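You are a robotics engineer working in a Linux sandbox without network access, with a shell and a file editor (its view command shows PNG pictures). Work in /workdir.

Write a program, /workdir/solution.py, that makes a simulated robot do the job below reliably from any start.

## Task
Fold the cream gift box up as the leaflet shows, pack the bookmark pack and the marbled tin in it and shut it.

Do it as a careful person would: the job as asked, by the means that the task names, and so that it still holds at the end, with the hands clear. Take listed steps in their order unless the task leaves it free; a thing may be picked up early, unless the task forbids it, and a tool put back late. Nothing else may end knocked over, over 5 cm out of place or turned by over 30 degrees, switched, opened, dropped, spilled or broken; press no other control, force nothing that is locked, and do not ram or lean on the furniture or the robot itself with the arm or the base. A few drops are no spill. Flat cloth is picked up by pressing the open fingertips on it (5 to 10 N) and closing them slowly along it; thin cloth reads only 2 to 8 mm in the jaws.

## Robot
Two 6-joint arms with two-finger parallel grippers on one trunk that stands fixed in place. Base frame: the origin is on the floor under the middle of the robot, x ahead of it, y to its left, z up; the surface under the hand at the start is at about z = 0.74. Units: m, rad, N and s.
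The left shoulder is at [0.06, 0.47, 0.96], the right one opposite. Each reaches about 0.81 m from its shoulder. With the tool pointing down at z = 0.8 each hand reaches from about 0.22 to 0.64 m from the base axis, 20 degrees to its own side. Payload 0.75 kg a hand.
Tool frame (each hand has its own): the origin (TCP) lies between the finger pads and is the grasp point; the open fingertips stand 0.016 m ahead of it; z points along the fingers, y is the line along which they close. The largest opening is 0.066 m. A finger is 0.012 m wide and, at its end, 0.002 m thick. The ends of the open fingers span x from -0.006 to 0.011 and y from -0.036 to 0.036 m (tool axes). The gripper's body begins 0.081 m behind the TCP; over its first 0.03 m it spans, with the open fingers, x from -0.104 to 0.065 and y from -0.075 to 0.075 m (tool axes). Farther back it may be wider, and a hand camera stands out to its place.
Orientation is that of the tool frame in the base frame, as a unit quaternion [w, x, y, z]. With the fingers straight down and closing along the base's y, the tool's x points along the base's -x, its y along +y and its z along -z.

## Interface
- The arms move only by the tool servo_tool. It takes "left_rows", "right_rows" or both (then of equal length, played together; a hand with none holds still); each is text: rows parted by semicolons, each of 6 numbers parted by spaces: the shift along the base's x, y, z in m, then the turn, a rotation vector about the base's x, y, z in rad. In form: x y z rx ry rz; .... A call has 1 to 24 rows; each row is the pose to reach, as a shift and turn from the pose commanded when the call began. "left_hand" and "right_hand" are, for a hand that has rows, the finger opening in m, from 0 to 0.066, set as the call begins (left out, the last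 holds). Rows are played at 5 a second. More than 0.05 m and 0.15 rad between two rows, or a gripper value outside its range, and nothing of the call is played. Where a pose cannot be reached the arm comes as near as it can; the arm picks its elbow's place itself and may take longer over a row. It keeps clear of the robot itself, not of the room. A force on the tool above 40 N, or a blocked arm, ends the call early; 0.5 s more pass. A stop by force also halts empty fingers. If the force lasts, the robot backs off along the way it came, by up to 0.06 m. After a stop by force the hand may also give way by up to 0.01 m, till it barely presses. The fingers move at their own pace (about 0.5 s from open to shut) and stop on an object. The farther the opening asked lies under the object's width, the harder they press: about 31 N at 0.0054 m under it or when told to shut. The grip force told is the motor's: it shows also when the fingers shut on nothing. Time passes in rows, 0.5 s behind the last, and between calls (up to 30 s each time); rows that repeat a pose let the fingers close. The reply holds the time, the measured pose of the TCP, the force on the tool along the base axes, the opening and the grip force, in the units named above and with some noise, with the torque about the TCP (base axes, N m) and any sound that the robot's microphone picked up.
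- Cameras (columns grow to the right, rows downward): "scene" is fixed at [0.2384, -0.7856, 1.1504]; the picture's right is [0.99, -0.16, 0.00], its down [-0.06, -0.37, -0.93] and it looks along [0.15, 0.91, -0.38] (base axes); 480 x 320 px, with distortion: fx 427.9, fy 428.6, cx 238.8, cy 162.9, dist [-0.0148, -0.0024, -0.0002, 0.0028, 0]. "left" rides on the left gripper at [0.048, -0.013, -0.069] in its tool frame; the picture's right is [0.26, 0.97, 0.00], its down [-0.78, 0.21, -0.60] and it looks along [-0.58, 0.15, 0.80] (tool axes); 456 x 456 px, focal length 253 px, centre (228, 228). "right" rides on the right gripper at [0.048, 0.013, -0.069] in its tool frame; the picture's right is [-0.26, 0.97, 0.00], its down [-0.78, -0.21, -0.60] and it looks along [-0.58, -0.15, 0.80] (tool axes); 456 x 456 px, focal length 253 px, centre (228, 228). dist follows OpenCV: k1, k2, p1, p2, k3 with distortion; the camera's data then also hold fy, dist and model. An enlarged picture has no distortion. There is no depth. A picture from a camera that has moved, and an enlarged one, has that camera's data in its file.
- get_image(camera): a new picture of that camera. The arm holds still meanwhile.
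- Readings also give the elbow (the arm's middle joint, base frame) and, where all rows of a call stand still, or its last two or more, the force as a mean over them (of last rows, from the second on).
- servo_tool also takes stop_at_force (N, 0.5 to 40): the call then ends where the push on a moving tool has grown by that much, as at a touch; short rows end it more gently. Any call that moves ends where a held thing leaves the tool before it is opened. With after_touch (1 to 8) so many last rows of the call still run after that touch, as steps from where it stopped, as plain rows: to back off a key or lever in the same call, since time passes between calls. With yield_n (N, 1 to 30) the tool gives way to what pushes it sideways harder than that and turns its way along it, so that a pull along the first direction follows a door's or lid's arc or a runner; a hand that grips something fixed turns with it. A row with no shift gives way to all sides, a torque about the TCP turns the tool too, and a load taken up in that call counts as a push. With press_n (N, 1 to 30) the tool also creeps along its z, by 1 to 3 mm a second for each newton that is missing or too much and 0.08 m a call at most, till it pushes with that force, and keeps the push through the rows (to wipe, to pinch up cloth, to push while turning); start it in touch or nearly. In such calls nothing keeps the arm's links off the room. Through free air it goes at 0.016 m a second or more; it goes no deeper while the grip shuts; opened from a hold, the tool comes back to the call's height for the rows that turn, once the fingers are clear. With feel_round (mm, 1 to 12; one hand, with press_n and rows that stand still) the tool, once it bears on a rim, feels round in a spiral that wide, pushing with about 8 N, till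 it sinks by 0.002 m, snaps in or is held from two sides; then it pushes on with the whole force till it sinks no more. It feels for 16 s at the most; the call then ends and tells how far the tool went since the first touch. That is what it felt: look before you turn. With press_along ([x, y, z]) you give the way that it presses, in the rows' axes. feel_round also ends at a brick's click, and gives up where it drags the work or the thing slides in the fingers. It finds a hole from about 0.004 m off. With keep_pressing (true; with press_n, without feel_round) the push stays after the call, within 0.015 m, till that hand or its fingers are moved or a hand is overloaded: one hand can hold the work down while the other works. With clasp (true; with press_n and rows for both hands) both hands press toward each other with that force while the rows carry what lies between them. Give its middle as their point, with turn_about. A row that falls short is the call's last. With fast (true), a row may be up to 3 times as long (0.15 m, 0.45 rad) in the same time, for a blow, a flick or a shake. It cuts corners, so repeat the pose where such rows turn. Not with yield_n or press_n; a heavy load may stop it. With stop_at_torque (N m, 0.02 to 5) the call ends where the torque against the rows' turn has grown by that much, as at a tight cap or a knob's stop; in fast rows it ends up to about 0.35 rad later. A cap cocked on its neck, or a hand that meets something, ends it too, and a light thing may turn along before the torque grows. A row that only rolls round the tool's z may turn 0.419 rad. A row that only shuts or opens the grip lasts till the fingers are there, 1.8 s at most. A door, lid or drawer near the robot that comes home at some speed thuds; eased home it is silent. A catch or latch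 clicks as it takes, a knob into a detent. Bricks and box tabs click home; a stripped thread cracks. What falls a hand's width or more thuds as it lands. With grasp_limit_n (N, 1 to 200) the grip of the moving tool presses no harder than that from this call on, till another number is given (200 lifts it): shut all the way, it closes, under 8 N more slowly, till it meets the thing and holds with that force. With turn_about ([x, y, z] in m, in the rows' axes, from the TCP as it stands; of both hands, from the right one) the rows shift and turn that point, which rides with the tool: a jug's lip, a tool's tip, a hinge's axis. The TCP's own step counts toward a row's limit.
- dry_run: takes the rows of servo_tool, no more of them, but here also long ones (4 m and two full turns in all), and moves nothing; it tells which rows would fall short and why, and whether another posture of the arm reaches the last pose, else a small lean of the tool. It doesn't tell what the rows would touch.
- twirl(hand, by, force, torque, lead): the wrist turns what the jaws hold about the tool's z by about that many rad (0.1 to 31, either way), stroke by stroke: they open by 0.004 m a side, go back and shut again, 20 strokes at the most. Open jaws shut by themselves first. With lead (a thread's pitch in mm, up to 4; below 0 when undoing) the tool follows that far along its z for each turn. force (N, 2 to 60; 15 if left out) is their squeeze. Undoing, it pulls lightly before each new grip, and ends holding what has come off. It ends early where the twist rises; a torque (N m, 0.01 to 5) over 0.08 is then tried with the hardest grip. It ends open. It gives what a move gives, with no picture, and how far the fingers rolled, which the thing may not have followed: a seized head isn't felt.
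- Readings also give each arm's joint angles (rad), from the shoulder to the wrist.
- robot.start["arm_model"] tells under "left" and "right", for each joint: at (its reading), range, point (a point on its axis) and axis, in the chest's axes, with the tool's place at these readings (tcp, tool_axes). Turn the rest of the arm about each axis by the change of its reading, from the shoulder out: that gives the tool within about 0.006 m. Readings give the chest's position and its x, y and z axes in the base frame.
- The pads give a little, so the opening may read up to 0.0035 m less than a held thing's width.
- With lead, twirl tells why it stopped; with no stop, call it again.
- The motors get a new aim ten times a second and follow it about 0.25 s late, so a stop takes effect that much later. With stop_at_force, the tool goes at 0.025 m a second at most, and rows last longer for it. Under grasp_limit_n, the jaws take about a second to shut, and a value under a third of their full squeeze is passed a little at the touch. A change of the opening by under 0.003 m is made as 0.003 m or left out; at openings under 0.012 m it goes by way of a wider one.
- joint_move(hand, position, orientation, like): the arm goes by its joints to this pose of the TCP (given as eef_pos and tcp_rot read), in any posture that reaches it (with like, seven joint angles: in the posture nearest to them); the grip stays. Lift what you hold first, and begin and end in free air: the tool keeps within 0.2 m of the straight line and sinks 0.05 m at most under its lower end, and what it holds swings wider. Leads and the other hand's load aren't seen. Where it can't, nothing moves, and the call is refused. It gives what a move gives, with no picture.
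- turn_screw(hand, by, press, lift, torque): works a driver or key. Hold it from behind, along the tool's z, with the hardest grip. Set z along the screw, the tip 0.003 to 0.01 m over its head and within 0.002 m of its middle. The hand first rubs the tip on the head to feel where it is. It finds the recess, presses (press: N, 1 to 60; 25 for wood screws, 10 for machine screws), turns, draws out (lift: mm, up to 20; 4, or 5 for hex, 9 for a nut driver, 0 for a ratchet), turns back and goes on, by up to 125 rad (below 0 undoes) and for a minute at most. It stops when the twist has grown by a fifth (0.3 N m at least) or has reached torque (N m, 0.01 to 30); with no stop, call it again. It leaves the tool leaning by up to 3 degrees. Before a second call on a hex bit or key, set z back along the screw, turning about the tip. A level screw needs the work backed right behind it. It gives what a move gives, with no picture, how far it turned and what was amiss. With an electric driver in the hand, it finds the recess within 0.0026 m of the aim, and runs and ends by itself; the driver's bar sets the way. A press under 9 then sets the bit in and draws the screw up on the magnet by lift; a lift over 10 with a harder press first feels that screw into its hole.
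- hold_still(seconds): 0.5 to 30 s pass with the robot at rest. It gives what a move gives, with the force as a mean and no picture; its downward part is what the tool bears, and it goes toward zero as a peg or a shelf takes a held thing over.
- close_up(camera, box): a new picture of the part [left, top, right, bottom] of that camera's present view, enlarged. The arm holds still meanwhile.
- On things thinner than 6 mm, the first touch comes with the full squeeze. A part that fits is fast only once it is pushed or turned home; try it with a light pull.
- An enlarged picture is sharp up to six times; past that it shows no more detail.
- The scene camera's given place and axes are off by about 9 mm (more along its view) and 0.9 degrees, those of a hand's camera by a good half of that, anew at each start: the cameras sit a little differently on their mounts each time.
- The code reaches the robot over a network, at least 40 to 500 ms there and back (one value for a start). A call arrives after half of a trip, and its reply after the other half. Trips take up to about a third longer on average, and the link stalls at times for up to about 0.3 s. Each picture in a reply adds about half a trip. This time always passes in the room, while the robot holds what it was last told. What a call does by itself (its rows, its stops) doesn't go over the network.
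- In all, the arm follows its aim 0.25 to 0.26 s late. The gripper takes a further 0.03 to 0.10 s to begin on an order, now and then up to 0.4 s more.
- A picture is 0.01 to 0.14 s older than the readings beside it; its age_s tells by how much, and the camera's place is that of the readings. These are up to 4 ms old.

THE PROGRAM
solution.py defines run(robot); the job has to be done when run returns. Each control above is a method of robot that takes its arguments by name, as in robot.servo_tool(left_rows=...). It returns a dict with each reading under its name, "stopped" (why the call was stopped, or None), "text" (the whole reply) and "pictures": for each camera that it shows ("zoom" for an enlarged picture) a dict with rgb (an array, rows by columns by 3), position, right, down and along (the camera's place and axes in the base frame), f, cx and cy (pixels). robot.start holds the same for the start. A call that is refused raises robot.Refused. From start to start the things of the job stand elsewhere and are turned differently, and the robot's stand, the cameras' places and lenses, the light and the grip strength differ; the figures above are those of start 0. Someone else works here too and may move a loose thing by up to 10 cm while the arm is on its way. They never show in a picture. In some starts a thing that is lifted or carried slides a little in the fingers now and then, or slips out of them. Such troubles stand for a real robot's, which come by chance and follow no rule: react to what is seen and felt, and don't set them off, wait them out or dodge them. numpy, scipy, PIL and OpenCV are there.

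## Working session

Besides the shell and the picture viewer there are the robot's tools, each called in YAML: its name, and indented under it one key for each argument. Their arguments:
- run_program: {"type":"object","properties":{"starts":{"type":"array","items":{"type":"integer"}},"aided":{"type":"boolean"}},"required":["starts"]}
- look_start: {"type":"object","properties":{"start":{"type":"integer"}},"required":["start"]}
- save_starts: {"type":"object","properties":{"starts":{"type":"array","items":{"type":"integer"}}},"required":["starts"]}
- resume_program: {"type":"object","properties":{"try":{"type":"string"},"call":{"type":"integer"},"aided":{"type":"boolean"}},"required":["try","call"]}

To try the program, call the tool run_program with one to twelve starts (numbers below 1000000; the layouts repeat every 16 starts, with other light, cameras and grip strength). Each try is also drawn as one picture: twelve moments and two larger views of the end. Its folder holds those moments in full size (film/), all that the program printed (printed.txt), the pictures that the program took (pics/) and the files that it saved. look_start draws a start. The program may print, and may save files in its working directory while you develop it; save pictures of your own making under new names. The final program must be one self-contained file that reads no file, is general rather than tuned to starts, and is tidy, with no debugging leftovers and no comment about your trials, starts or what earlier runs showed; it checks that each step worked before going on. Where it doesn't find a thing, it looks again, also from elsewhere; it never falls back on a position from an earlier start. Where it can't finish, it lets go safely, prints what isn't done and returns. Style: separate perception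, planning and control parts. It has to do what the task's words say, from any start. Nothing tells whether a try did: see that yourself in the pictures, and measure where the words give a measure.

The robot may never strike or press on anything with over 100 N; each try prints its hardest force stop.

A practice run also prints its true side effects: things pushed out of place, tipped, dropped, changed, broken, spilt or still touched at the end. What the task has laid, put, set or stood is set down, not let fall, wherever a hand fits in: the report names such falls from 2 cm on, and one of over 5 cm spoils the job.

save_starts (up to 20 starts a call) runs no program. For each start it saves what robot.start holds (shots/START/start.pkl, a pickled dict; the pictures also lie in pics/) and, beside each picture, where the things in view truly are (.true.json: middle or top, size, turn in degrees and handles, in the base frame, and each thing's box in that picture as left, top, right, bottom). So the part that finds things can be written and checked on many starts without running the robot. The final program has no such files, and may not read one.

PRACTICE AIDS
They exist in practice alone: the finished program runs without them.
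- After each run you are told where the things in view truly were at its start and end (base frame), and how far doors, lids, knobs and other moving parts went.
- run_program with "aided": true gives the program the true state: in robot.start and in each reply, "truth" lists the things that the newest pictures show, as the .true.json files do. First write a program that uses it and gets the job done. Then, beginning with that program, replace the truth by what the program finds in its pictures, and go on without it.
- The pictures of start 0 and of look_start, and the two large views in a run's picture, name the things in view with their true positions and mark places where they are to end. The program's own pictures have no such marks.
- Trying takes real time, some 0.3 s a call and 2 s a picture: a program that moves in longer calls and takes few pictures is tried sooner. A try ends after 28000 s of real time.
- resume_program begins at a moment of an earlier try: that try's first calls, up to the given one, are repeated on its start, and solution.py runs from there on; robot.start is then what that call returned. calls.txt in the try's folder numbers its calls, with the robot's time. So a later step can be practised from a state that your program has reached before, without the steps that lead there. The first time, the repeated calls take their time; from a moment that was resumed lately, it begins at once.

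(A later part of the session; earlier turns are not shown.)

```bash
cd /workdir; cat src/c_perception.py
```

```text
# ======================================================================================
# Perception
# ======================================================================================

TABLE_CODE, SHADED_CODE = colour_code([COLOURS['table'], COLOURS['shaded']])

# The corners of one finger, in the tool frame, with y counted from its inner face.
FINGER = np.array([(x, y, z) for z, x_range, thickness in ((17, (-4, 9), 3), (-20, (-18, 23), 18),
                                                           (-50, (-30, 35), 30))
                   for x in x_range for y in (-1, thickness)], float)
# The outline of an open finger's end, as the hand's camera sees it.
FINGERTIP = np.array([(15.3, 43.3, -14), (9.5, 32.1, 13.7), (.2, 31.6, 12.7), (-9, 34, -14)])


class Camera:
    """A pinhole. The columns of `axes` are the picture's right, its down and the line of sight."""

    def __init__(self, position, axes, focal=250., centre=(0., 0.)):
        self.position, self.axes, self.focal, self.centre = position, axes, focal, np.array(centre)

    def project(self, points):
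        seen = (points - self.position) @ self.axes
        depth = np.where(seen[..., 2:] > 5, seen[..., 2:], np.nan)
        return self.centre + self.focal * seen[..., :2] / depth

    def rays(self, pixels):
        return unit(np.c_[(pixels - self.centre) / self.focal, np.ones(len(pixels))]) @ self.axes.T

    def moved(self, twist):
        return Camera(self.position + twist[:3], rotation(twist[3:]) @ self.axes, self.focal, self.centre)


def stated_camera(picture):
    """The camera of a picture, placed as the robot reads it."""
    left, _, right = np.linalg.svd(np.array([picture['right'], picture['down'], picture['along']]).T)
    return Camera(1000 * np.array(picture['position']), left @ right, picture['f'],
                  (picture['cx'] - .5, picture['cy'] - .5))


class View:
    """A picture, its camera, and which of its pixels the robot itself hides."""

    def __init__(self, picture, camera):
        self.camera = camera
        self.code = colour_code(picture['rgb'])
        self.hidden = np.zeros(self.code.shape[:2], np.uint8)
        self.blurred = {}

    def hide_fingers(self, tcp, turn, opening):
        for sign in (1, -1):
            pixels = self.camera.project((FINGER + [0, opening / 2, 0]) * [1, sign, 1] @ turn.T + tcp)
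            pixels = pixels[np.isfinite(pixels[:, 0])].astype(np.int32)
            cv2.fillConvexPoly(self.hidden, cv2.convexHull(pixels), 1)

    def hide_balls(self, centres, radii):
        depths = (centres - self.camera.position) @ self.camera.axes[:, 2]
        for pixel, radius, depth in zip(self.camera.project(centres), radii, depths):
            if depth > radius:
                cv2.circle(self.hidden, tuple(int(v) for v in pixel), int(self.camera.focal * radius / depth), 1, -1)

    def colours(self, pixels, blur):
        """Colour codes at a two-dimensional array of pixels; NaN where nothing is seen."""
        if not pixels.size:
            return np.zeros(pixels.shape[:2] + (3,))
        blur = round(2 * blur) / 2 + .2
        if blur not in self.blurred:
            self.blurred[blur] = cv2.GaussianBlur(self.code, (0, 0), blur)
            self.blurred[blur][cv2.dilate(self.hidden, np.ones((int(2 * blur) + 3,) * 2)) > 0] = np.nan
        pixels = np.clip(np.nan_to_num(pixels, nan=-9), -9, 9999).astype(np.float32)
        return cv2.remap(self.blurred[blur], pixels, None, cv2.INTER_LINEAR, borderValue=(np.nan,) * 3)


def render(pieces, eye, rays):
    """How far each ray gets among the (slab, frame) pieces, and the colour code that it meets."""
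    depths, codes = np.full(len(rays), np.inf), np.tile(TABLE_CODE, (len(rays), 1))
    for slab, (axes, origin) in pieces:
        depth, face = slab.first_hit((eye - origin) @ axes, rays @ axes)
        nearer = depth < depths
        shade = slab.is_card * np.clip(1 - 1.2 * slab.normals @ axes[2], 0, 1)
        palette = slab.codes + shade[:, None] * (SHADED_CODE - slab.codes)
        depths[nearer], codes[nearer] = depth[nearer], palette[face[nearer]]
    return depths, codes


class Edges:
    """The points on a thing's edges at which a camera should see a change of colour, `reach`
    pixels to either side."""

    def __init__(self, thing, values, camera, reach, others=()):
        frames = thing.frames(values)
        pieces = list(zip(thing.slabs, frames))
        pieces += [piece for other in others for piece in zip(other.slabs, other.frames())]
        self.thing, self.chosen = thing, slice(None)
        points = self.points_at(values)
        tangents = np.vstack([slab.tangents @ axes.T for slab, (axes, _) in zip(thing.slabs, frames)])
        pixels = camera.project(points)
        runs = np.nan_to_num(camera.project(points + tangents) - pixels)
        pixels, normals = np.nan_to_num(pixels), unit(runs[:, ::-1] * [1, -1])
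        probes = np.vstack([pixels, pixels - reach * normals, pixels + reach * normals])
        depths, codes = render(pieces, camera.position, camera.rays(probes))
        distances = np.linalg.norm(points - camera.position, axis=1)
        contrast = np.subtract(*np.split(codes, 3)[1:])
        strength = np.linalg.norm(contrast, axis=1)
        foreshortening = np.linalg.norm(runs, axis=1) * distances / camera.focal
        self.chosen = (depths[:len(points)] > distances - 1.5) & (strength > .25) & (foreshortening > .3)
        parts = np.concatenate([[slab.part] * len(slab.points) for slab in thing.slabs])
        self.points, self.pixels, self.normals, self.parts, self.strength, self.contrast = (
            array[self.chosen] for array in (points, pixels, normals, parts, strength, unit(contrast)))

    def points_at(self, values):
        return np.vstack([slab.points @ axes.T + origin for slab, (axes, origin)
                          in zip(self.thing.slabs, self.thing.frames(values))])[self.chosen]

    def responses(self, view, offsets, reach):
        """How much of the expected change of colour shows at each offset across each edge."""
        side = lambda shift: view.colours(
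            self.pixels[:, None] + (offsets + shift)[:, None] * self.normals[:, None], reach * .4)
        change = np.einsum('nok,nk->no', side(-reach) - side(reach), self.contrast)
        return change / self.strength[:, None]


def evidence(responses):
    """Edges that show count for a guess, edges that are missing count against it."""
    return np.nansum(np.clip(responses, -.3, .8) - .2, -1)


class Template:
    """Pairs of points to either side of a thing's edges, for coarse searches in steps of `step`."""

    def __init__(self, thing, values, eye, step, most, others=()):
        self.step, self.middle = step, to_world(values[:3], [0, 0, 0])[0]
        sight = unit(self.middle - eye)
        right = unit(np.cross(sight, [0, 1, 0]))
        camera = Camera(eye, np.stack([right, np.cross(sight, right), sight], 1), np.linalg.norm(self.middle - eye))
        edges = Edges(thing, values, camera, .8 * step, others)
        sparse = slice(None, None, 1 + len(edges.points) // most)
        rays = [camera.rays(edges.pixels + sign * .8 * step * edges.normals) for sign in (-1, 1)]
        self.sides = [(eye + ray * (edges.points[:, 2:] - eye[2]) / ray[:, 2:])[sparse] for ray in rays]
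        self.expected = (edges.contrast / edges.strength[:, None])[sparse]

    def best(self, guesses, place, views):
        """The guess that the pictures bear out best. `place` moves points as guesses say."""
        scores = np.zeros(len(guesses))
        for start in range(0, len(guesses), 4000):
            chunk = slice(start, start + 4000)
            sides = [place(guesses[chunk], side) for side in self.sides]
            for view in views:
                blur = .35 * self.step * view.camera.focal / np.linalg.norm(self.middle - view.camera.position)
                first, second = (view.colours(view.camera.project(side), blur) for side in sides)
                scores[chunk] += evidence(np.einsum('snk,nk->sn', first - second, self.expected))
        return guesses[scores.argmax()]


def steps_up_to(limit, size):
    return size * np.arange(-np.ceil(limit / size), np.ceil(limit / size) + 1)


def search_spot(thing, values, views, span, turn_span, step, others=()):
    """The best spot within `span` and `turn_span` of the given one."""
    eye = views[0].camera.position if span < 150 else to_world(values[:3], 600 * UP)[0]
    template = Template(thing, values, eye, step, 200 if span > 50 else 600, others)
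    shifts = steps_up_to(span, step)
    turns = steps_up_to(turn_span, step / DEG / np.linalg.norm(thing.corners(), axis=1).max())
    place = lambda spots, points: to_world(spots, to_local(values[:3], points))
    return template.best(values[:3] + grid(shifts, shifts, turns), place, views)


def search_camera(thing, view, span):
    """The camera, turned by up to `span` about each of its axes so that the thing shows best."""
    eye = view.camera.position
    template = Template(thing, thing.values, eye, 8, 200)
    turns = steps_up_to(span * DEG, 7 / np.linalg.norm(template.middle - eye))
    guesses = grid(turns, turns, steps_up_to(span * DEG, 2 * DEG)) @ view.camera.axes.T
    best = template.best(guesses, lambda turns, points: eye + (points - eye) @ rotation(turns), [view])
    return view.camera.moved(np.r_[0, 0, 0, best])


def search_angle(thing, values, crease, view, others):
    """The angle of one crease, within its doubt, that the picture bears out best."""
    k = thing.index[crease]
    angles = thing.values[k] + np.arange(-2.5 * thing.doubts[k], 2.5 * thing.doubts[k] + 1, 2.5)
    scores = []
    for angle in angles[angles > -3]:
        edges = Edges(thing, np.r_[values[:k], angle, values[k + 1:]], view.camera, 2, others)
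        best = np.max(edges.responses(view, np.arange(-2., 2.5), 2), 1)
        scores.append(evidence(best - .15) - .5 * ((angle - thing.values[k]) / thing.doubts[k]) ** 2)
    return angles[angles > -3][np.argmax(scores)]


Fit = namedtuple('Fit', 'values doubts camera camera_covariance seen matched')


def refine(thing, values, view, camera_doubts, radii, others=()):
    """Draws the thing's edges onto those of the picture, by moving the thing and the camera as
    far as their doubts allow. `radii` tells how many pixels off to look, round by round."""
    count = len(values)
    prior = np.r_[thing.values, np.zeros(6)]
    firmness = np.r_[thing.doubts, camera_doubts] ** -2.
    state = np.r_[values, np.zeros(6)]
    for radius in radii:
        camera = view.camera.moved(state[count:])
        reach = max(1.5, radius / 3)
        edges = Edges(thing, state[:count], camera, reach, others)
        offsets = np.arange(-radius - .5, radius + .6, .5)
        responses = edges.responses(view, offsets, reach)
        seen = np.isfinite(responses[:, abs(offsets) <= 2.5]).all(1)
        responses = np.nan_to_num(responses)
        peaks = 1 + np.argmax((responses * np.exp(-.5 * (offsets / radius) ** 2))[:, 1:-1], 1)
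        before, peak, after = (responses[np.arange(len(peaks)), peaks + k] for k in (-1, 0, 1))
        found = offsets[peaks] + .25 * np.clip((after - before) / np.maximum(2 * peak - before - after, 1e-3), -1, 1)
        trust = seen * np.clip(2.5 * peak - .3, 0, 1) * np.minimum(edges.strength, 1)
        across = lambda shift: np.sum((camera.project(edges.points + shift) - edges.pixels) * edges.normals, 1)
        gradient = np.nan_to_num(np.stack([across(axis) for axis in np.eye(3)], 1))
        motions = [edges.points_at(state[:count] + change) - edges.points for change in .1 * np.eye(count)]
        jacobian = np.c_[np.einsum('pnk,nk->np', 10 * np.array(motions), gradient), -gradient,
                         -np.cross(edges.points - camera.position, gradient)]
        change, scale = np.zeros(count + 6), max(.8, radius / 3)
        for _ in range(6):
            misfit = found - jacobian @ change
            weights = trust / (1 + (misfit / scale) ** 2) ** 2 / (2 * scale) ** 2
            covariance = np.linalg.inv(jacobian.T @ (jacobian * weights[:, None]) + np.diag(firmness))
            change = covariance @ (jacobian.T @ (weights * found) + firmness * (prior - state))
        state += change
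    matched = seen & (peak > .25) & (abs(misfit) < 1.3)
    return Fit(state[:count], np.sqrt(np.diag(covariance))[:count], view.camera.moved(state[count:]),
               covariance[count:, count:], edges.parts[seen], edges.parts[matched])


def quality(fit):
    """The share of the edges in view that were found where the fit puts them."""
    return len(fit.matched) / (len(fit.seen) + 8)


# How far a camera may be off: its place, and its turn in rad.
CALIBRATED = np.array([2., 2., 2., .005, .005, .004])
UNCALIBRATED = np.array([15., 15., 15., .08, .08, .08])


def locate(thing, view, span, others=()):
    """Fits a thing that lies within `span` of its last spot to a calibrated picture."""
    values = thing.values.copy()
    turns = 0 if getattr(thing, 'is_round', False) else 1
    turn_span = min(span * (.3 if thing.creases else 1), 90)
    if span > 25:
        values[:3] = search_spot(thing, values, [view], span, turns * turn_span, 10, others)
        span, turn_span = 10, 4 if thing.creases else 12
    values[:3] = search_spot(thing, values, [view], span, turns * turn_span, 3, others)
    for crease, k in thing.index.items():
        if thing.doubts[k] > 2.5:
            values[k] = search_angle(thing, values, crease, view, others)
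    return refine(thing, values, view, CALIBRATED, (5, 3, 2, 2), others)


def camera_by_fingers(pictures, camera):
    """Where a hand's camera sits in the tool frame, told by the outline of the open fingers."""
    brightness = np.mean([colour_code(picture['rgb'])[..., 0] for picture in pictures], 0)
    points, outward = [], []
    for outline in (FINGERTIP, FINGERTIP * [1, -1, 1]):
        pixels = camera.project(outline)
        for k in range(3):
            normal = unit((pixels[k + 1] - pixels[k])[::-1] * [1, -1])
            points.append(np.linspace(outline[k], outline[k + 1], 12)[2:-2])
            outward += [normal * np.sign(normal @ (pixels[k] - pixels.mean(0)))] * 8
    shift = np.zeros(3)
    for span, step, blur in ((18, 2, 3), (3, .6, 1.2), (.6, .2, .8)):
        shifts = shift + grid(*[steps_up_to(span, step)] * 3)
        pixels, blurred = camera.project(np.vstack(points) - shifts[:, None]), cv2.GaussianBlur(brightness, (0, 0), blur)
        outside, inside = (cv2.remap(blurred, np.float32(pixels + side * blur * np.array(outward)), None, cv2.INTER_LINEAR)
                           for side in (1, -1))
        shift = shifts[np.minimum(outside - inside, 1).sum(1).argmax()]
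    return camera.position + shift


class HandEye:
    """Where a hand and its camera truly are. `errors` holds each joint's offset, how that grows
    with its angle, and the camera's turn on its mount; `bias` is what the latest look adds."""

    SPREAD = np.r_[.02, .02, .02, .04, .04, .07, .01, .01, .01, .004, .008, .002, .01, .01, .01]
    USUAL_JOINTS = np.array([0., .6, 1.1, 0., 1.3, 0.])

    def __init__(self, hand, tcp, turn, camera):
        self.hand, self.errors, self.bias = hand, np.zeros(len(self.SPREAD)), np.zeros(3)
        self.mount = Camera((camera.position - tcp) @ turn, turn.T @ camera.axes, camera.focal, camera.centre)
        self.camera_place = self.mount.position

    def joints_of(self, stated):
        turn = stated.axes @ self.mount.axes.T
        return joints_for(self.hand, stated.position - turn @ self.mount.position, turn)

    def offsets(self, joints):
        return self.errors[:6] + self.errors[6:12] * (joints - self.USUAL_JOINTS)

    def tool(self, joints):
        return tool_pose(self.hand, joints + self.offsets(joints))

    def camera(self, joints):
        (tcp, turn), tilt = self.tool(joints), rotation(self.errors[12:])
        return Camera(tcp + turn @ (TIP + tilt @ (self.camera_place - TIP)), turn @ tilt @ self.mount.axes,
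                      self.mount.focal, self.mount.centre)

    def settle(self, joints, found):
        """Takes in where a picture showed the camera to be."""
        due, tip = self.camera(joints), aim_of_tool(*self.tool(joints)).tip
        self.bias = found.position + found.axes @ due.axes.T @ (tip - due.position) - tip


class Calibration:
    """Finds both hands' errors, and the spots at which the blank lay, from all its sightings."""

    NOISE = np.diag([.8, .8, .8, .003, .003, .002]) ** 2

    def __init__(self, eyes):
        self.eyes, self.spots, self.sightings = eyes, [], []

    def count(self, hand):
        return sum(sighting[0] == hand for sighting in self.sightings)

    def add(self, hand, joints, fit):
        """Takes in where the camera was found to be, from the blank at its latest spot."""
        axes, origin = frame_of(fit.values[:3])
        whitening = np.linalg.inv(np.linalg.cholesky(fit.camera_covariance + self.NOISE))
        self.sightings.append((hand, joints, len(self.spots) - 1, whitening,
                               (fit.camera.position - origin) @ axes, axes.T @ fit.camera.axes))
        start = np.concatenate([self.eyes[hand].errors for hand in HANDS] + self.spots)
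        self._adopt(least_squares(self._misfits, start, args=(np.array(self.spots),), x_scale='jac',
                                  loss='soft_l1', f_scale=2).x)

    def _adopt(self, state):
        count = len(HandEye.SPREAD)
        self.eyes['left'].errors, self.eyes['right'].errors, spots = np.split(state, [count, 2 * count])
        self.spots = list(spots.reshape(-1, 3))

    def _misfits(self, state, guesses):
        self._adopt(state)
        misfits = [eye.errors / eye.SPREAD for eye in self.eyes.values()] + list((self.spots - guesses) / 100)
        for hand, joints, k, whitening, position, axes in self.sightings:
            due, (turn, origin) = self.eyes[hand].camera(joints), frame_of(self.spots[k])
            misfits.append(whitening @ np.r_[origin + turn @ position - due.position, rotvec(turn @ axes @ due.axes.T)])
        return np.concatenate(misfits)


class TableMap:
    """Where the table top lies bare, and where something stands on it or beside it."""

    CELL, CORNER, SHAPE = 8., np.array([120., -640.]), (100, 170)

    def __init__(self, sightings, covered):
        """`sightings` pairs each view with the things that lay in it; `covered` are things
        that are taken to have table under them."""
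        cells = self.CORNER + self.CELL * grid(*map(range, self.SHAPE))
        cells = np.c_[cells, np.full(len(cells), TABLE)]
        bare, other = np.zeros((2, len(cells)))
        for view, things in sightings:
            rays = unit(cells - view.camera.position)
            pieces = [piece for thing in things for piece in zip(thing.slabs, thing.frames())]
            screened = np.isfinite(render(pieces, view.camera.position, rays)[0])
            colours = view.colours(view.camera.project(cells)[:, None], 1.5)[:, 0]
            near_blank = ndimage.binary_dilation(screened.reshape(self.SHAPE), iterations=6).ravel()
            screened = ndimage.binary_dilation(screened.reshape(self.SHAPE)).ravel()
            seen = np.isfinite(colours[:, 0]) & ~screened & (rays[:, 2] < -.45)
            if np.sum(seen & near_blank) > 30:
                usual = np.quantile(colours[seen & near_blank, 1], .3)
                alike = colours[:, 1] < usual + .25
                bare += seen & alike
                other += seen & ~alike
        under = [render(zip(thing.slabs, thing.frames()), to_world(thing.spot, 5000 * UP)[0],
                        unit(cells - to_world(thing.spot, 5000 * UP)[0]))[0] < np.inf for thing in covered]
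        table = (2 * bare > other) | (np.any(under, 0) & (other == 0))
        table = ndimage.median_filter(table.reshape(self.SHAPE), 3)
        table = ndimage.binary_fill_holes(ndimage.binary_closing(table, iterations=3))
        table = ndimage.binary_opening(table, iterations=3)
        patches, _ = ndimage.label(table)
        self.table = patches == 1 + np.argmax(np.bincount(patches[table])[1:])
        in_front = (np.cumsum(self.table, 0) == 0) & self.table.any(0)
        self.standing = ~self.table & ~in_front
        depth = lambda area: self.CELL * (ndimage.distance_transform_edt(area) - ndimage.distance_transform_edt(~area))
        self._support, self._clearance = depth(self.table), depth(~self.standing)

    def _read(self, field, points):
        index = np.moveaxis((points[..., :2] - self.CORNER) / self.CELL, -1, 0)
        return ndimage.map_coordinates(field, index, order=1, mode='nearest')

    def support(self, points):
        """How far inside the table's edges the points lie."""
        return self._read(self._support, points)

    def clearance(self, points):
        """How far the points lie from anything that stands."""
        return self._read(self._clearance, points)
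```

```bash
cd /workdir; cat src/d_planning.py
```

```text
# ======================================================================================
# Planning: the hands' gestures, in the box's frame
# ======================================================================================

Site = namedtuple('Site', 'creases point outward length')
CLAW_SITES = {'far side': Site(('far side',), (HALF_WIDTH, 15), (1, 0), 47.2),
              'near side': Site(('near side',), (-HALF_WIDTH, 0), (-1, 0), 47.2),
              'strip': Site(('rim', 'inner'), (0, -117), (0, -1), 47.3),
              'near wing': Site(('near wing',), (-WING_CREASE, 185), (-1, 0), 39),
              'far wing': Site(('far wing',), (WING_CREASE, 185), (1, 0), 39),
              'flap': Site(('flap',), (0, 236.5), (0, 1), FLAP)}

Ear = namedtuple('Ear', 'hand x y closing lean')
EARS = {'near back ear': Ear('left', -1, 1, -1, (0, 0)), 'far back ear': Ear('left', 1, 1, -1, (0, 15)),
        'near front ear': Ear('right', -1, -1, 1, (0, 0)), 'far front ear': Ear('right', 1, -1, 1, (-8, -20))}

# Where and how one hand holds the box down while the other works.
Hold = namedtuple('Hold', 'hand point turn opening')
HOLD_FRONT_WALL = Hold('right', (0, -90, 5), hand_turn((-1, 0), (0, -35)), 60)
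HOLD_BACK_WALL = Hold('left', (0, 100, 5), hand_turn((1, 0), (0, 35)), 60)
HOLD_BASE_FROM_BEHIND = Hold('left', (0, 5, 5), hand_turn((1, 0), (0, 38)), 60)
HOLD_BASE_FROM_FRONT = Hold('right', (0, 4, 5), hand_turn((1, 0), (0, -30)), 60)
HOLD_RIM = Hold('right', (0, -58, 52), hand_turn((-1, 0), (0, -35)), 60)
HOLD_RIM_LOW = Hold('right', (0, -56, 49), hand_turn((0, 1), (0, -50)), 0)
PRESS_RIM = Hold('right', (0, -62, 51), hand_turn((-1, 0), (0, -10)), 60)
PRESS_LID = Hold('left', (0, -25, 51), hand_turn((1, 0), (0, 20)), 60)


def pressing(hold, force=0.):
    return aim(hold.point, hold.turn, push=-force * UP)


def springback(peak):
    """The angle at which a crease comes to rest after it was folded to `peak`."""
    return max(0., .56 * (peak - 12))


def claw_aim(site, inset, roll, opening, height=0., press=0.):
    """One finger stands on the card, `inset` from the crease. The other lies beyond the free
    edge, and lifts it as the hand rolls."""
    outward = np.array(site.outward)
    point = [*(site.point - inset * outward), height + 2.5 + 2 * sind(max(roll, 0))]
    return aim(point, hand_turn(abs(outward), -roll * outward), -outward.sum() * opening / 2, -press * UP)


def ear_aim(ear, angle, height=30., outward=0., force=0.):
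    """The fingers stand astride an ear that is turned in by `angle`."""
    along = np.array([-ear.x * sind(angle), ear.y * cosd(angle)])
    ahead = np.array([-ear.x * cosd(angle), -ear.y * sind(angle)])
    point = np.array([ear.x * (HALF_WIDTH + outward), ear.y * EAR_CREASE]) + 42 * along
    return aim([*point, height], hand_turn(ear.closing * ahead, along * (along @ ear.lean)),
               push=[*(force * ahead), 0])


def strip_point(front, rim, inner, along, off=CARD / 2):
    """(y, z) of a point of the inner wall, `along` from its crease and `off` toward its outside."""
    total = front + rim + inner
    return np.array([-HALF_DEPTH, CARD / 2]) + (WALL * heading(180 - front) + RIM * heading(180 - front - rim)
                                                + along * heading(180 - total) + off * heading(270 - total))


def lid_point(back, lid, along, off=0.):
    """(y, z) of a point of the lid, `along` from its crease and `off` toward its inside."""
    return (np.array([HALF_DEPTH, CARD / 2]) + WALL * heading(back) + along * heading(back + lid)
            + off * heading(back + lid + 90))


def midline_aim(point, lean, finger=0., push=(0, 0)):
    """An aim on the box's midline, given as (y, z), with the fingers closing along y."""
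    return aim([0, *point], hand_turn((0, 1), (0, lean)), finger, [0, *push])


def wing_aim(back, lid, force=0.):
    """The fingers pinch the near wing, to lift the lid and the back wall by it."""
    turn = hand_turn((1, 0), (0, .6 * min(0, 62 - back - lid)))
    return aim([-WING_CREASE, *lid_point(back, lid, 92, 22)], turn, push=[0, *(force * heading(back + lid + 100))])


def lid_aim(back, lid, along, lean, force=0., gap=0.):
    """The leading finger pushes the lid from behind: at first with its flank on the lid's far
    edge, later with its tip. The other finger trails, to back up the back wall."""
    slope = max(back + lid, 110 - lean)
    point = (lid_point(back, lid, LID + CARD / 2, -CARD / 2) - (LID + CARD / 2 - along) * heading(slope)
             + 2 * heading(slope - 90) + [gap, 0])
    return midline_aim(point, lean, -32, force * heading(back + lid + 90))


def flap_aim(back, lid, flap, off=3.4, force=0.):
    """The shut fingertips push the flap toward the box."""
    slope = back + lid + flap
    point = lid_point(back, lid, LID) + 27 * heading(slope) + off * heading(slope - 90)
    return midline_aim(point, -40, push=force * heading(slope + 90))


# ======================================================================================
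# Planning: where the box has to lie, and how things get there
# ======================================================================================

LOWEST_JOINTS = np.array([-2.5, -1.5, .35, -2.85, .2, -2.9])
HIGHEST_JOINTS = np.array([2.5, 1.15, 2.9, 2.85, 2.1, 2.9])
BODY_FRONT, BODY_TOP = 168., 875.
REACH_OF_STANDING = TABLE + 300


def excess(amount):
    return np.maximum(amount, 0)


def strain(hand, aims, spots, ground=None, margin=0.):
    """By about how many mm the aims, given in the frame of each spot, are out of reach or
    too near the robot's body or anything that stands."""
    axes, origin = frame_of(np.atleast_2d(spots))
    total = np.zeros(len(origin))
    for goal in aims:
        tcp, turn = axes @ goal.tcp + origin, axes @ goal.turn
        joints = joints_for(hand, tcp, turn)
        beyond = np.maximum(joints - HIGHEST_JOINTS, LOWEST_JOINTS - joints)
        balls, radii = tcp[:, None] + HAND_BALLS[:, :3] @ np.swapaxes(turn, 1, 2), HAND_BALLS[:, 3]
        inside = np.minimum(BODY_FRONT - balls[..., 0], BODY_TOP - balls[..., 2]) + radii
        if ground:
            low = balls[..., 2] < REACH_OF_STANDING
            inside = np.maximum(inside, np.where(low, radii - ground.clearance(balls), -99))
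        total += excess(200 * beyond.max(1) + margin) + excess(inside.max(1) + margin)
    return total


class Station:
    """What a piece of work asks of the box's spot: reach for the hands, and table under them."""

    SPOTS = grid(range(340, 521, 10), range(-80, 241, 10), range(-20, 21, 5))

    def __init__(self, usual, aims, presses):
        self.usual, self.aims, self.presses = np.array(usual), aims, np.array(presses, float)

    def strain(self, spots, box, ground, margin=0.):
        spots = np.atleast_2d(spots)
        total = sum(strain(hand, [goal for name, goal in self.aims if name == hand], spots, ground, margin)
                    for hand in HANDS)
        total += excess(margin + 8 - ground.support(to_world(spots, self.presses))).max(1)
        return total + excess(margin + 5 - ground.clearance(to_world(spots, box.corners()))).max(1)

    def suits(self, box, ground):
        near = abs(wrapped(box.spot[2])) < 25 and np.linalg.norm(box.spot[:2] - self.usual) < 150
        return near and self.strain(box.spot, box, ground)[0] < 1

    def best_spot(self, box, ground):
        cost = 5 * self.strain(self.SPOTS, box, ground, 10) + 20 * self.strain(self.SPOTS, box, ground)
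        cost += np.linalg.norm(self.SPOTS[:, :2] - self.usual, axis=1) + 3 * abs(self.SPOTS[:, 2])
        return self.SPOTS[cost.argmin()]


def claw_station(usual, *names):
    sites = [CLAW_SITES[name] for name in names]
    aims = [('left', claw_aim(site, *stance)) for site in sites
            for stance in ((14, -2.5, WIDE), (24, 25, 50), (30, 46, 10))]
    return Station(usual, aims, [claw_aim(site, 14, 0, 0).tip for site in sites])


def held_station(usual, hold, hand, aims):
    return Station(usual, [(hold.hand, pressing(hold))] + [(hand, goal) for goal in aims],
                   [np.add(hold.point, [side, 0, 0]) for side in (-30, 30)])


def ear_station(hold, names):
    aims = [ear_aim(EARS[name], angle) for name in names for angle in range(0, 161, 40)]
    return held_station((390, 10), hold, EARS[names[0]].hand, aims)


def joint_station(*stations):
    return Station(np.mean([station.usual for station in stations], 0),
                   [pair for station in stations for pair in station.aims],
                   np.vstack([station.presses for station in stations]))


BACK_EARS, FRONT_EARS = ('near back ear', 'far back ear'), ('near front ear', 'far front ear')
STATIONS = {
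    'sides': claw_station((390, 120), 'far side', 'near side'),
    'strip': claw_station((390, 120), 'strip'),
    'back ears': ear_station(HOLD_FRONT_WALL, BACK_EARS),
    'front ears': ear_station(HOLD_BACK_WALL, FRONT_EARS),
    'front': held_station((390, 40), HOLD_BASE_FROM_BEHIND, 'right',
                          [midline_aim((-175, 5), -40), midline_aim((-63, 17), 5), pressing(PRESS_RIM)]),
    'wings': claw_station((400, 20), 'near wing', 'far wing', 'flap'),
    'back': held_station((400, 20), HOLD_BASE_FROM_FRONT, 'left', [wing_aim(0, 0), wing_aim(80, 8)]),
    'pack': Station((390, 0), [('right', aim((x, 0, 8), hand_turn((0, 1), (-lean, 0))))
                               for x, lean in ((-28, 0), (54, 20))], [(-50, 0, 0), (50, 0, 0)]),
    'shut': held_station((400, 20), HOLD_RIM_LOW, 'left', [lid_aim(34, 0, 85, 42, gap=25), lid_aim(90, 90, 55, 35)])}


def route(thing, goal, pivot, ground, others=()):
    """Spots along which a thing slides to `goal`, turning about its point `pivot` on the
    way at wherever there is most room."""
    start, corners = thing.spot, thing.corners()
    ends = [to_world(spot, pivot)[0, :2] for spot in (start, goal)]
    turn = wrapped(goal[2] - start[2])
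    parts = np.linspace(0, 1, 31)
    options = [(np.linspace(*ends, len(parts)), turn * parts)]
    if abs(turn) > 60 and thing.creases:
        for via, way in itertools.product(grid(range(380, 521, 20), range(0, 221, 20)), (turn, turn - 360 * np.sign(turn))):
            path = [np.interp(parts, (0, .15, .85, 1), (a, b, b, c)) for a, b, c in zip(ends[0], via, ends[1])]
            options.append((np.transpose(path), way * np.interp(parts, (.15, .85), (0, 1))))

    def spots_of(path, turned):
        yaws = start[2] + turned
        return np.c_[path - (about(2, yaws * DEG) @ pivot)[:, :2], yaws]

    def cost(spots):
        points = to_world(spots, corners)
        room = np.minimum(ground.clearance(points), points[..., 0] - BODY_FRONT)
        for other in others:
            room = np.minimum(room, np.linalg.norm(points[..., :2] - other.spot[:2], axis=2) - other.length / 2)
        room = np.minimum(room.min(1), ground.support(to_world(spots, pivot))[:, 0] - 60)
        return excess(20 - room).sum() + .02 * np.linalg.norm(np.diff(spots, axis=0), axis=1).sum()

    return min((spots_of(*option) for option in options), key=cost)


def drag_stroke(holds, spots, ground):
    """Of the ways to press on a thing, the one that takes it farthest along the spots, and how far."""
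    def worth(hold):
        strains = strain(hold.hand, [pressing(hold)], spots, ground)
        tips = np.add(hold.point, np.outer([-.5, .5], hold.opening * hold.turn[:, 1]))
        strains += excess(5 - ground.support(to_world(spots, tips)).min(1))
        axes, origin = frame_of(spots)
        joints = joints_for(hold.hand, axes @ pressing(hold).tcp + origin, axes @ hold.turn)
        strains[1:] += abs(np.diff(joints, axis=0)).max(1) > 1
        count = np.argmax(np.r_[strains, 1] > 0)
        return count, -(joints[:max(count, 1), 1].max() + .1 * abs(joints[0, 5]) - .5 * hold.turn[2, 2] - .5)

    best = max(holds, key=worth)
    return best, worth(best)[0]


def drag_holds(hand, points, opening, leans):
    return [Hold(hand, np.add(point, 3 * sind(lean) * UP), hand_turn(heading(way), lean * heading(way + side)), opening)
            for point, way, lean, side in itertools.product(points, range(0, 360, 30), leans, (-90, 90))]


def box_holds(box):
    """The ways to press on the box, as far as it is folded, in order to slide it."""
    if box['back'] > 5:
        return [HOLD_BASE_FROM_FRONT._replace(turn=hand_turn((1, 0), (0, -lean))) for lean in (30, 15)] + [HOLD_RIM]
    if box['far side'] > 5 or box['near side'] > 5:
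        return [Hold('left', (0, y, 3.5), hand_turn((1, 0), (0, lean)), WIDE) for y in (150, 180) for lean in (0, 15)]
    return drag_holds('left', [(0, 55, 3), (0, 140, 3), (0, -30, 3)], WIDE, (0, 20))


def is_in_the_way(item):
    """Whether an item lies where the blank or the hands need the room."""
    x, y, _ = to_world(item.spot, item.corners()).T
    return np.any((y > -188) & (y < 420) & (x < 600))


def parking_spot(item, ground, things):
    """A free spot for an item, to the right of the work and within easy reach."""
    spots = grid(range(300, 521, 15), range(-380, -244, 15), [0.])
    spots[:, 2] = item.spot[2] if item.is_round else min((-90, 90, -270, 270), key=lambda yaw: abs(yaw - item.spot[2]))
    paths = np.linspace(item.spot, spots, 12)
    room = np.minimum(ground.support(spots) - item.length / 2 - 10, ground.clearance(spots) - 100)
    for other in things:
        outline = to_world(other.spot, other.corners())[:, :2]
        gaps = np.linalg.norm(paths[..., None, :2] - outline, axis=3).min(2) - item.length / 2
        room = np.minimum(room, np.minimum(gaps[-1] - 45, gaps[3:].min(0)))
    return spots[np.argmin(10 * excess(-room) + np.linalg.norm(spots[:, :2] - [400, -290], axis=1))]


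def packing_moves(item, box, place, ground, things):
    """The aims at which the right hand takes an item and sets it down at `place` in the box,
    and the item's yaw there; None if it cannot be taken where it lies."""
    outlines = np.vstack([to_world(thing.spot, np.vstack([slab.points @ axes.T + origin - TABLE * UP for slab, (axes, origin)
                                                         in zip(thing.slabs, thing.frames(np.r_[0, 0, 0, thing.values[3:]]))]))
                          for thing in things])
    options = []
    for way, closing, lean in itertools.product(range(0, 360, 20 if item.is_round else 180), (90, 270), range(-25, 26, 5)):
        grip = lambda point, angle: aim(point, hand_turn(heading(angle), lean * heading(angle + 90)))
        height = 4 + 5 * abs(sind(lean))
        take, put = grip((0, 0, height), way), grip((*place, height + CARD), closing)
        fingers = to_world(item.spot, np.outer([-38, 38], [*heading(way), 0]))
        crowding = excess(12 - np.linalg.norm(outlines[:, None, :2] - fingers[:, :2], axis=2).min())
        cost = crowding + strain('right', [take], item.spot, ground, 4)[0] + strain('right', [put], box.spot, ground, 4)[0]
        take = take.at(item.spot)
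        rolls = [joints_for('right', goal.tcp, goal.turn)[5] for goal in (take, put.at(box.spot))]
        options.append((cost + .05 * abs(lean) + .3 * abs(rolls[0] - rolls[1]), cost, take, put, closing - way))
    _, cost, take, put, yaw = min(options, key=lambda option: option[0])
    return (take, put, yaw) if cost < 6 else None


SLANTS = np.array([row for row in grid(range(0, 61, 12), range(0, 360, 30), range(0, 360, 30)) if row[0] or not row[1]])
SIGHTS = np.array([hand_turn(heading(roll), slant * heading(way)) for slant, way, roll in SLANTS])
CAMERA_PLACE = np.array([48., 0., -69.])  # in the tool frame


def viewpoints(hand, target, distances, count, floor, ground, other_arm, near=None):
    """Aims from which a hand's camera sees `target`, above its fingers in the picture: first a
    steep one close to the aim `near`, then ones that differ most."""
    sights, slants = np.tile(SIGHTS, (len(distances), 1, 1)), np.tile(SLANTS[:, 0], len(distances))
    ranges = np.repeat(distances, len(SIGHTS))
    eyes, turns = target - ranges[:, None] * sights[..., 2], sights @ about(1, 20 * DEG)
    tcps = eyes - turns @ CAMERA_PLACE
    joints = joints_for(hand, tcps, turns)
    balls, radii = tcps[:, None] + HAND_BALLS[:, :3] @ np.swapaxes(turns, 1, 2), HAND_BALLS[:, 3]
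    x, y, z = np.moveaxis(balls, -1, 0)
    side = np.sign(SHOULDER[hand][1])
    aside = ground.clearance(balls) - 15 if ground else np.minimum(600 - x, max(330, side * target[1] + 120) - side * y)
    centres, sizes = other_arm
    apart = np.min(np.linalg.norm(balls[:, :, None] - centres, axis=3) - sizes, 2)
    room = np.min([z - floor, np.maximum(x - BODY_FRONT, z - BODY_TOP) - 20, aside, apart - 45, side * y + 190], 0) - radii
    usable = (room.min(1) > 0) & np.all((joints > LOWEST_JOINTS + [0, 0, 0, .9, .25, .3])
                                        & (joints < HIGHEST_JOINTS - [0, .05, 0, .9, .05, .3]), 1)
    if not usable.any():
        raise Trouble('the %s hand has no view of the work' % hand)
    along = np.clip(np.einsum('nkd,nd->nk', centres - eyes[:, None], sights[..., 2]), 0, ranges[:, None])
    beside = np.linalg.norm(eyes[:, None] + along[..., None] * sights[:, None, :, 2] - centres, axis=2) - sizes
    costs = slants + .1 * abs(ranges - distances[0]) + excess(50 - beside.min(1)) + 1e6 * ~usable
    weights = [3, 2, 2, 1.2, 1.5, .6]
    usual = joints * [1, 1, 1, 1, 1, 0] if near is None else joints_for(hand, near.tcp, near.turn)
    chosen = [np.argmin(costs + 15 * np.linalg.norm((joints - usual) * weights, axis=1))]
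    gaps = np.where(costs < costs.min() + 45, np.inf, -1)
    while len(chosen) < count:
        gaps = np.minimum(gaps, np.linalg.norm((joints - joints[chosen[-1]]) * weights, axis=1))
        chosen.append(gaps.argmax())
    return [aim_of_tool(tcps[k], turns[k]) for k in chosen[:1] + sorted(chosen[1:], key=lambda k: joints[k, 5])]


def parked(hand):
    return aim((330, 270 * np.sign(SHOULDER[hand][1]), TABLE + 200), hand_turn((0, 1)))
```

```bash
cd /workdir; cat src/e_control.py src/f_watch.py src/g_skills.py dev/h0.py tools/build.sh
```

```text
# ======================================================================================
# Control
# ======================================================================================

STIFFNESS = np.array([70., 290., 250., 35., 130., 8.])  # of the joints, in N m / rad
ROWS_PER_CALL = 24
FULL_SQUEEZE = 200


def jacobian(hand, joints):
    """How the TCP shifts (in m) and turns with each joint."""
    tcp, _, axes, pivots = arm_frames(hand, joints)
    return np.vstack([np.cross(axes, tcp - pivots).T / 1000, axes.T])


def gravity_torques(hand, joints):
    tcp, turn, axes, pivots = arm_frames(hand, joints)
    centres = np.array([pivots[1:3].mean(0), pivots[2:4].mean(0), tcp - turn @ [10, 0, 115]])
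    weights = np.array([7.8, 6.9, 7.4]) * (np.arange(6)[:, None] <= [1, 2, 5])
    return np.einsum('jk,jkn,jn->j', weights, np.cross(centres - pivots[:, None], -UP) / 1000, axes)


def steps_between(first, second, step, turn_step):
    turn = np.linalg.norm(rotvec(second.turn @ first.turn.T)) / DEG
    return int(np.ceil(max(np.linalg.norm(second.tcp - first.tcp) / step, turn / turn_step, 1)))


def subdivided(starts, ends, step, turn_step):
    """Equally many aims for each hand, from after its start up to its end."""
    count = max(steps_between(starts[hand], ends[hand], step, turn_step) for hand in ends)
    return [{hand: starts[hand].toward(ends[hand], k / count) for hand in ends} for k in range(1, count + 1)]


def swing(hand, start, end, count):
    """Aims along which all joints turn evenly and so stay in their ranges, none of them lower
    than the straight line."""
    joints = np.linspace(*(joints_for(hand, goal.tcp, goal.turn) for goal in (start, end)), count + 1)
    heights = np.linspace(start.tip[2], end.tip[2], count + 1)
    aims = [aim_of_tool(*tool_pose(hand, angles)) for angles in joints]
    return [goal.raised(max(0, height - goal.tip[2])) for goal, height in zip(aims, heights)][1:-1] + [end]


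class Arm:
    """An arm with soft joints. They stay behind their command by an offset, by sag, by friction
    and by the load; the arm learns the first three as it moves, and commands that much ahead."""

    def __init__(self, hand, start):
        self.hand = hand
        self.read(start)
        self.eye = HandEye(hand, *tool_pose(hand, self.joints), stated_camera(start['pictures'][hand]))
        self.lag = np.r_[np.zeros(6), 0, -1.5, -3, -10, -20, -2, 2.5, 16, 8, 6, 6, 4] / 1000
        self.covariance = np.diag(np.r_[np.zeros(6), .01, 1.5, 3, 10, 15, 3, 1, 4, 3, 3, 3, 3] / 1000) ** 2
        self.signs, self.trim = np.zeros(6), np.zeros(3)
        self.anchor()

    def read(self, reply):
        turn = Rotation.from_quat(np.roll(reply[self.hand + '_tcp_rot'], -1)).as_matrix()
        self.joints = joints_for(self.hand, 1000 * np.array(reply[self.hand + '_eef_pos']), turn)
        self.opening = 1000 * reply[self.hand + '_width']

    @property
    def pose(self):
        return aim_of_tool(*self.eye.tool(self.joints)).shifted(self.eye.bias)

    def balls(self):
        """Centres and radii of balls that fill the hand and the arm."""
        tcp, turn, _, pivots = arm_frames(self.hand, self.joints + self.eye.offsets(self.joints))
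        links = np.vstack([np.linspace(pivots[3], pivots[2], 8), np.linspace(pivots[2], pivots[1], 8)])
        return np.vstack([HAND_BALLS[:, :3] @ turn.T + tcp, links]), np.r_[HAND_BALLS[:, 3], np.full(16, 40)]

    def anchor(self):
        """Follows the robot where it drops its command for the measured pose."""
        self.due, self.run, self.goal = self.joints, np.zeros(6), self.pose
        self.command = self._command(self.joints, np.zeros(6), 0)
        self.covariance[:6, :6] += np.diag([.003] * 3 + [.006] * 3) ** 2

    def command_for(self, goal):
        true = joints_for(self.hand, goal.tcp + self.trim - self.eye.bias, goal.turn)
        due = true - self.eye.offsets(true)
        change, self.due = due - self.due, due
        self.run = np.where(change * self.run >= 0, self.run + change, change)
        turned = abs(self.run) > .0015
        turned[1:3] &= goal.force[2] > -3
        self.signs = np.where(turned, np.sign(self.run), self.signs)
        load = jacobian(self.hand, due).T @ np.r_[goal.force, goal.torque] / STIFFNESS
        return self._command(due, self.signs, load)

    def learn(self, before):
        """Learns from the joints that came, slowly and freely, from `before` to where they are."""
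        behind = joints_for(self.hand, self.command.tcp, self.command.turn) - self.joints
        moved = (abs(self.run) > .012) & ((self.joints - before) * self.signs > .008)
        noises = np.array([1.5, 2, 3, 4, 4, 4]) / 1000
        for terms, lag, noise in zip(self._lag_terms(self.joints, self.signs)[moved], behind[moved], noises[moved]):
            gain = self.covariance @ terms / (terms @ self.covariance @ terms + noise ** 2)
            self.lag += gain * (lag - terms @ self.lag)
            self.covariance -= np.outer(gain, terms @ self.covariance)

    def _command(self, joints, signs, load):
        return aim_of_tool(*tool_pose(self.hand, joints + self._lag_terms(joints, signs) @ self.lag + load))

    def _lag_terms(self, joints, signs):
        forward = jacobian(self.hand, joints)
        inverse = forward.T @ np.linalg.inv(forward @ forward.T + 1e-6 * np.eye(6))
        return np.c_[inverse[:, :3], inverse[:, 3:] @ tool_pose(self.hand, joints)[1],
                     np.diag(gravity_torques(self.hand, joints)), np.diag(signs)]


class Motion:
    """Moves the two arms."""

    def __init__(self, robot):
        self.robot = robot
        self.arms = {hand: Arm(hand, robot.start) for hand in HANDS}

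    def call(self, control, **arguments):
        try:
            reply = getattr(self.robot, control)(**arguments)
        except self.robot.Refused as refusal:
            raise Trouble('the robot refused: %s' % refusal)
        if 'left_eef_pos' in reply:
            for arm in self.arms.values():
                arm.read(reply)
        return reply

    def move(self, paths, openings=None, step=35., turn_step=8.4, hold=0, squeeze=None, lead=None,
             fast=False, carrying=False):
        """Takes hands through their lists of aims, and stays at the last for `hold` rows.
        With `lead`, that part of what a fingertip then misses is added to its next aims."""
        steps, last = [], {hand: self.arms[hand].goal for hand in paths}
        for k in range(max(map(len, paths.values()))):
            following = {hand: path[min(k, len(path) - 1)] for hand, path in paths.items()}
            steps += subdivided(last, following, step, turn_step)
            last = following
        settings = {hand + '_hand': float(np.clip(opening, 0, WIDE)) / 1000
                    for hand, opening in (openings or {}).items() if opening is not None}
        settings.update({'grasp_limit_n': squeeze} if squeeze else {}, **{'fast': True} if fast else {})
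        for hand in paths:
            self.arms[hand].trim *= lead is not None
        steps += [last] * hold
        while steps:
            steps = self._play(steps, settings, carrying)
        for hand in paths:
            arm = self.arms[hand]
            arm.trim = np.clip(arm.trim + (lead or 0) * (last[hand].tip - arm.pose.tip), -12, 12)

    def _play(self, steps, settings, carrying):
        """Plays steps till they end or the robot drops its command, and returns those left over."""
        arms = [self.arms[hand] for hand in steps[0]]
        limits = (148, 25.2) if settings.get('fast') else (49, 8.5)
        rows, owners, last = [], [], {arm.hand: arm.command for arm in arms}
        for k, goals in enumerate(steps):
            commands = {arm.hand: arm.command_for(goals[arm.hand]) for arm in arms}
            rows += subdivided(last, commands, *limits)
            owners += [k] * (len(rows) - len(owners))
            last = commands
        for arm in arms:
            arm.goal = steps[-1][arm.hand]
        for first in range(0, len(rows), ROWS_PER_CALL):
            chunk = rows[first:first + ROWS_PER_CALL]
            texts = {arm.hand + '_rows': ';'.join(self._row(arm.command, row[arm.hand]) for row in chunk) for arm in arms}
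            reply = self.call('servo_tool', **texts, **settings)
            for arm in arms:
                arm.command = chunk[-1][arm.hand]
            if reply['stopped']:
                pressing_hands = {hand: arm.goal for hand, arm in self.arms.items() if arm.goal.force.any()}
                for arm in self.arms.values():
                    arm.anchor()
                if carrying or 'left the tool' not in reply['stopped']:
                    raise Trouble(reply['stopped'])
                row = first + int(re.search(r'row (\d+)|$', reply['stopped']).group(1) or len(chunk)) - 1
                return [{**pressing_hands, **goals} for goals in steps[owners[min(row, len(rows) - 1)]:]]
            short = [arm for arm in arms if arm.hand + ' hand out of reach' in reply['text']]
            for arm in short:
                arm.anchor()
            if short:
                return steps[owners[first + len(chunk) - 1] + 1:]
        return []

    @staticmethod
    def _row(origin, command):
        numbers = np.r_[(command.tcp - origin.tcp) / 1000, rotvec(command.turn @ origin.turn.T)]
        return ' '.join('%.5f' % number for number in numbers)

    def travel(self, goals, floor, openings=None, signs=None):
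        """Brings free hands to their aims, keeping above `floor` on the way. They arrive slowly:
        from above, or with the joints turning as `signs` says."""
        ends = {}
        for hand, goal in goals.items():
            ends[hand] = goal.raised(22)
            if signs is not None:
                ends[hand] = aim_of_tool(*tool_pose(hand, joints_for(hand, goal.tcp, goal.turn) - .035 * signs))
        above = lambda goal: goal.raised(max(0, floor - goal.tip[2]))
        starts = {hand: above(self.arms[hand].goal) for hand in goals}
        count = max(self._swing_rows(hand, starts[hand], above(ends[hand])) for hand in goals)
        paths = {hand: [starts[hand]] + swing(hand, starts[hand], above(ends[hand]), count) for hand in goals}
        if any(end.tip[2] < floor for end in ends.values()):
            paths = {hand: path + [path[-1], ends[hand]] for hand, path in paths.items()}
        self.move(paths, openings, step=75, turn_step=25, squeeze=FULL_SQUEEZE, fast=True)
        before = {hand: self.arms[hand].joints for hand in goals}
        self.move({hand: [goal] for hand, goal in goals.items()}, step=8, turn_step=1.5)
        for hand, goal in goals.items():
            if np.allclose(self.arms[hand].goal.tip, goal.tip):
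                self.arms[hand].learn(before[hand])

    @staticmethod
    def _swing_rows(hand, start, end):
        joints = [joints_for(hand, goal.tcp, goal.turn) for goal in (start, end)]
        return 1 + int(max(np.linalg.norm(end.tip - start.tip) / 60, abs(joints[1] - joints[0]).max() / .3,
                           np.linalg.norm(end.turn[:, 2] - start.turn[:, 2]) / .2))

    def rise(self, hand, height, opening=None):
        """Takes the load off a hand and lifts it straight up, to `height` above the table."""
        goal = self.arms[hand].goal
        self.move({hand: [goal.raised(6), goal.raised(max(12, TABLE + height - goal.tip[2]))]}, {hand: opening})


# ======================================================================================
# Keeping track of the things
# ======================================================================================

Shot = namedtuple('Shot', 'hand picture joints opening other_arm')
OTHER_HAND = {'left': 'right', 'right': 'left'}
WORK_MIDDLE = np.array([440., 100., 0.])
MOVED = 130.  # how far off a thing is searched for that is not where it was


class Watch:
    """Takes pictures, and keeps track of where the things are and how far the box is folded."""

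    def __init__(self, motion):
        self.motion, self.arms = motion, motion.arms
        self.box, self.items = make_box(), [make_pack(), make_tin()]
        self.known, self.ground = [self.box], None
        self.calibration = Calibration({hand: arm.eye for hand, arm in self.arms.items()})
        pictures = motion.robot.start['pictures']
        self.survey = [self._shot(hand, pictures[hand]) for hand in HANDS]
        self.scene = self._scene_view(pictures['scene'])

    def _shot(self, hand, picture):
        arm = self.arms[hand]
        return Shot(hand, picture, arm.eye.joints_of(stated_camera(picture)), arm.opening,
                    self.arms[OTHER_HAND[hand]].balls())

    def _scene_view(self, picture):
        view = View(picture, stated_camera(picture))
        for arm in self.arms.values():
            view.hide_balls(*arm.balls())
        return view

    def shoot(self, hand):
        return self._shot(hand, self.motion.call('get_image', camera=hand)['pictures'][hand])

    def view(self, shot):
        eye = self.arms[shot.hand].eye
        view = View(shot.picture, eye.camera(shot.joints))
        view.hide_fingers(*eye.tool(shot.joints), shot.opening)
        view.hide_balls(*shot.other_arm)
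        return view

    def search_blank(self):
        """Finds the blank roughly, anywhere in the latest pictures of the survey."""
        views = [self.scene] + [self.view(shot) for shot in self.survey[-4:]]
        self.box.values[:3] = search_spot(self.box, np.r_[WORK_MIDDLE, self.box.values[3:]], views, 270, 180, 18)
        self.calibration.spots.append(self.box.spot)

    def sight_blank(self, shot):
        """Learns from a picture of the flat blank where the hand truly is. Tells whether it showed."""
        eye = self.arms[shot.hand].eye
        self.survey.append(shot)
        eye.camera_place = camera_by_fingers([s.picture for s in self.survey if s.hand == shot.hand], eye.mount)
        view = self.view(shot)
        view.camera = search_camera(self.box, view, 12 if self.calibration.count(shot.hand) < 2 else 6)
        self.box.doubts[:3] = .01
        fit = refine(self.box, self.box.values, view, UNCALIBRATED, (12, 8, 6, 4, 3, 2, 2))
        if quality(fit) < .6:
            return False
        self.calibration.add(shot.hand, shot.joints, fit)
        self.box.values[:3] = self.calibration.spots[-1]
        return True


# ======================================================================================
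# Skills
# ======================================================================================

# Which way each joint turns as a hand arrives at its viewpoints, so that its friction shows.
ARRIVALS = np.array([(1, 1, 1, 1, 1, 1), (-1, -1, -1, -1, -1, -1), (1, -1, 1, -1, 1, -1), (-1, 1, -1, 1, -1, 1)])


class Worker:
    """Gets the hands about, looks at things, and slides them over the table."""

    def __init__(self, robot):
        self.motion = Motion(robot)
        self.watch = Watch(self.motion)
        self.arms, self.box = self.motion.arms, self.watch.box

    @property
    def floor(self):
        """The height above which a hand is clear of all the things."""
        return TABLE + max(self.box.corners()[:, 2].max() + 30, 70)

    def park(self, hand):
        if np.linalg.norm(self.arms[hand].goal.tip - parked(hand).tip) > 5:
            self.motion.travel({hand: parked(hand)}, self.floor, {hand: WIDE})

    def viewpoints(self, hand, target, distances, count, near=None):
        return viewpoints(hand, target, distances, count, self.floor, self.watch.ground,
                          self.arms[OTHER_HAND[hand]].balls(), near)

    def calibrate(self, hand, count):
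        """Looks at the flat blank from several sides. Returns the pictures, and how many showed it."""
        self.park(OTHER_HAND[hand])
        shots, sightings = [], 0
        goals = self.viewpoints(hand, to_world(self.box.spot, BLANK_MIDDLE)[0], (340, 260, 480), count)
        for goal, signs in zip(goals, itertools.cycle(ARRIVALS)):
            self.motion.travel({hand: goal}, self.floor + 40, {hand: WIDE}, signs)
            shots.append(self.watch.shoot(hand))
            sightings += self.watch.sight_blank(shots[-1])
        return shots, sightings

    def scan(self, hand):
        """Pictures of the table on a hand's own side."""
        side, shots = np.sign(SHOULDER[hand][1]), []
        for x, y in ((300, 220), (520, 220)):
            goal, = self.viewpoints(hand, np.array([x, side * y, TABLE]), (380, 450), 1)
            self.motion.travel({hand: goal}, self.floor + 40, {hand: WIDE})
            shots.append(self.watch.shoot(hand))
        return shots

    def survey(self):
        watch = self.watch
        watch.search_blank()
        for hand in HANDS:
            shots, sightings = self.calibrate(hand, 5)
            watch.survey += shots + self.scan(hand)




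import pickle
def run(robot):
    np.set_printoptions(precision=1,suppress=True,linewidth=200)
    w=Worker(robot); truth={}
    def note(r):
        for t in r.get('truth',[]): truth[t['name']]=t
    note(robot.start); call=w.motion.call
    def logged(c,**k):
        r=call(c,**k); note(r)
        if r.get('stopped') or 'out of reach' in r['text']: print('STOP',r['text'][:200])
        return r
    w.motion.call=logged
    sb=w.watch.sight_blank
    def sight(shot):
        ok=sb(shot); a=w.arms[shot.hand]
        print(shot.hand[0],ok,w.box.spot,'miss',a.pose.tip-a.goal.tip); return ok
    w.watch.sight_blank=sight
    try: w.survey()
    finally:
        pickle.dump(dict(start=dict(robot.start),shots=[tuple(s) for s in w.watch.survey],truth=truth,mounts={h:a.eye.mount for h,a in w.arms.items()}),open('survey.pkl','wb'))
        for h,a in w.arms.items(): print(h,a.eye.offsets[:6]/DEG,a.eye.offsets[6:9],a.eye.offsets[9:]/DEG,'lag',a.lag*1000)
        print(truth['cream gift box']['centre'],truth['cream gift box']['yaw'])
#!/bin/bash
# usage: tools/build.sh [dev files...]  (none = final program)
cd /workdir; cat src/[a-z]_*.py "$@" > solution.py; python3 -m py_compile solution.py
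```

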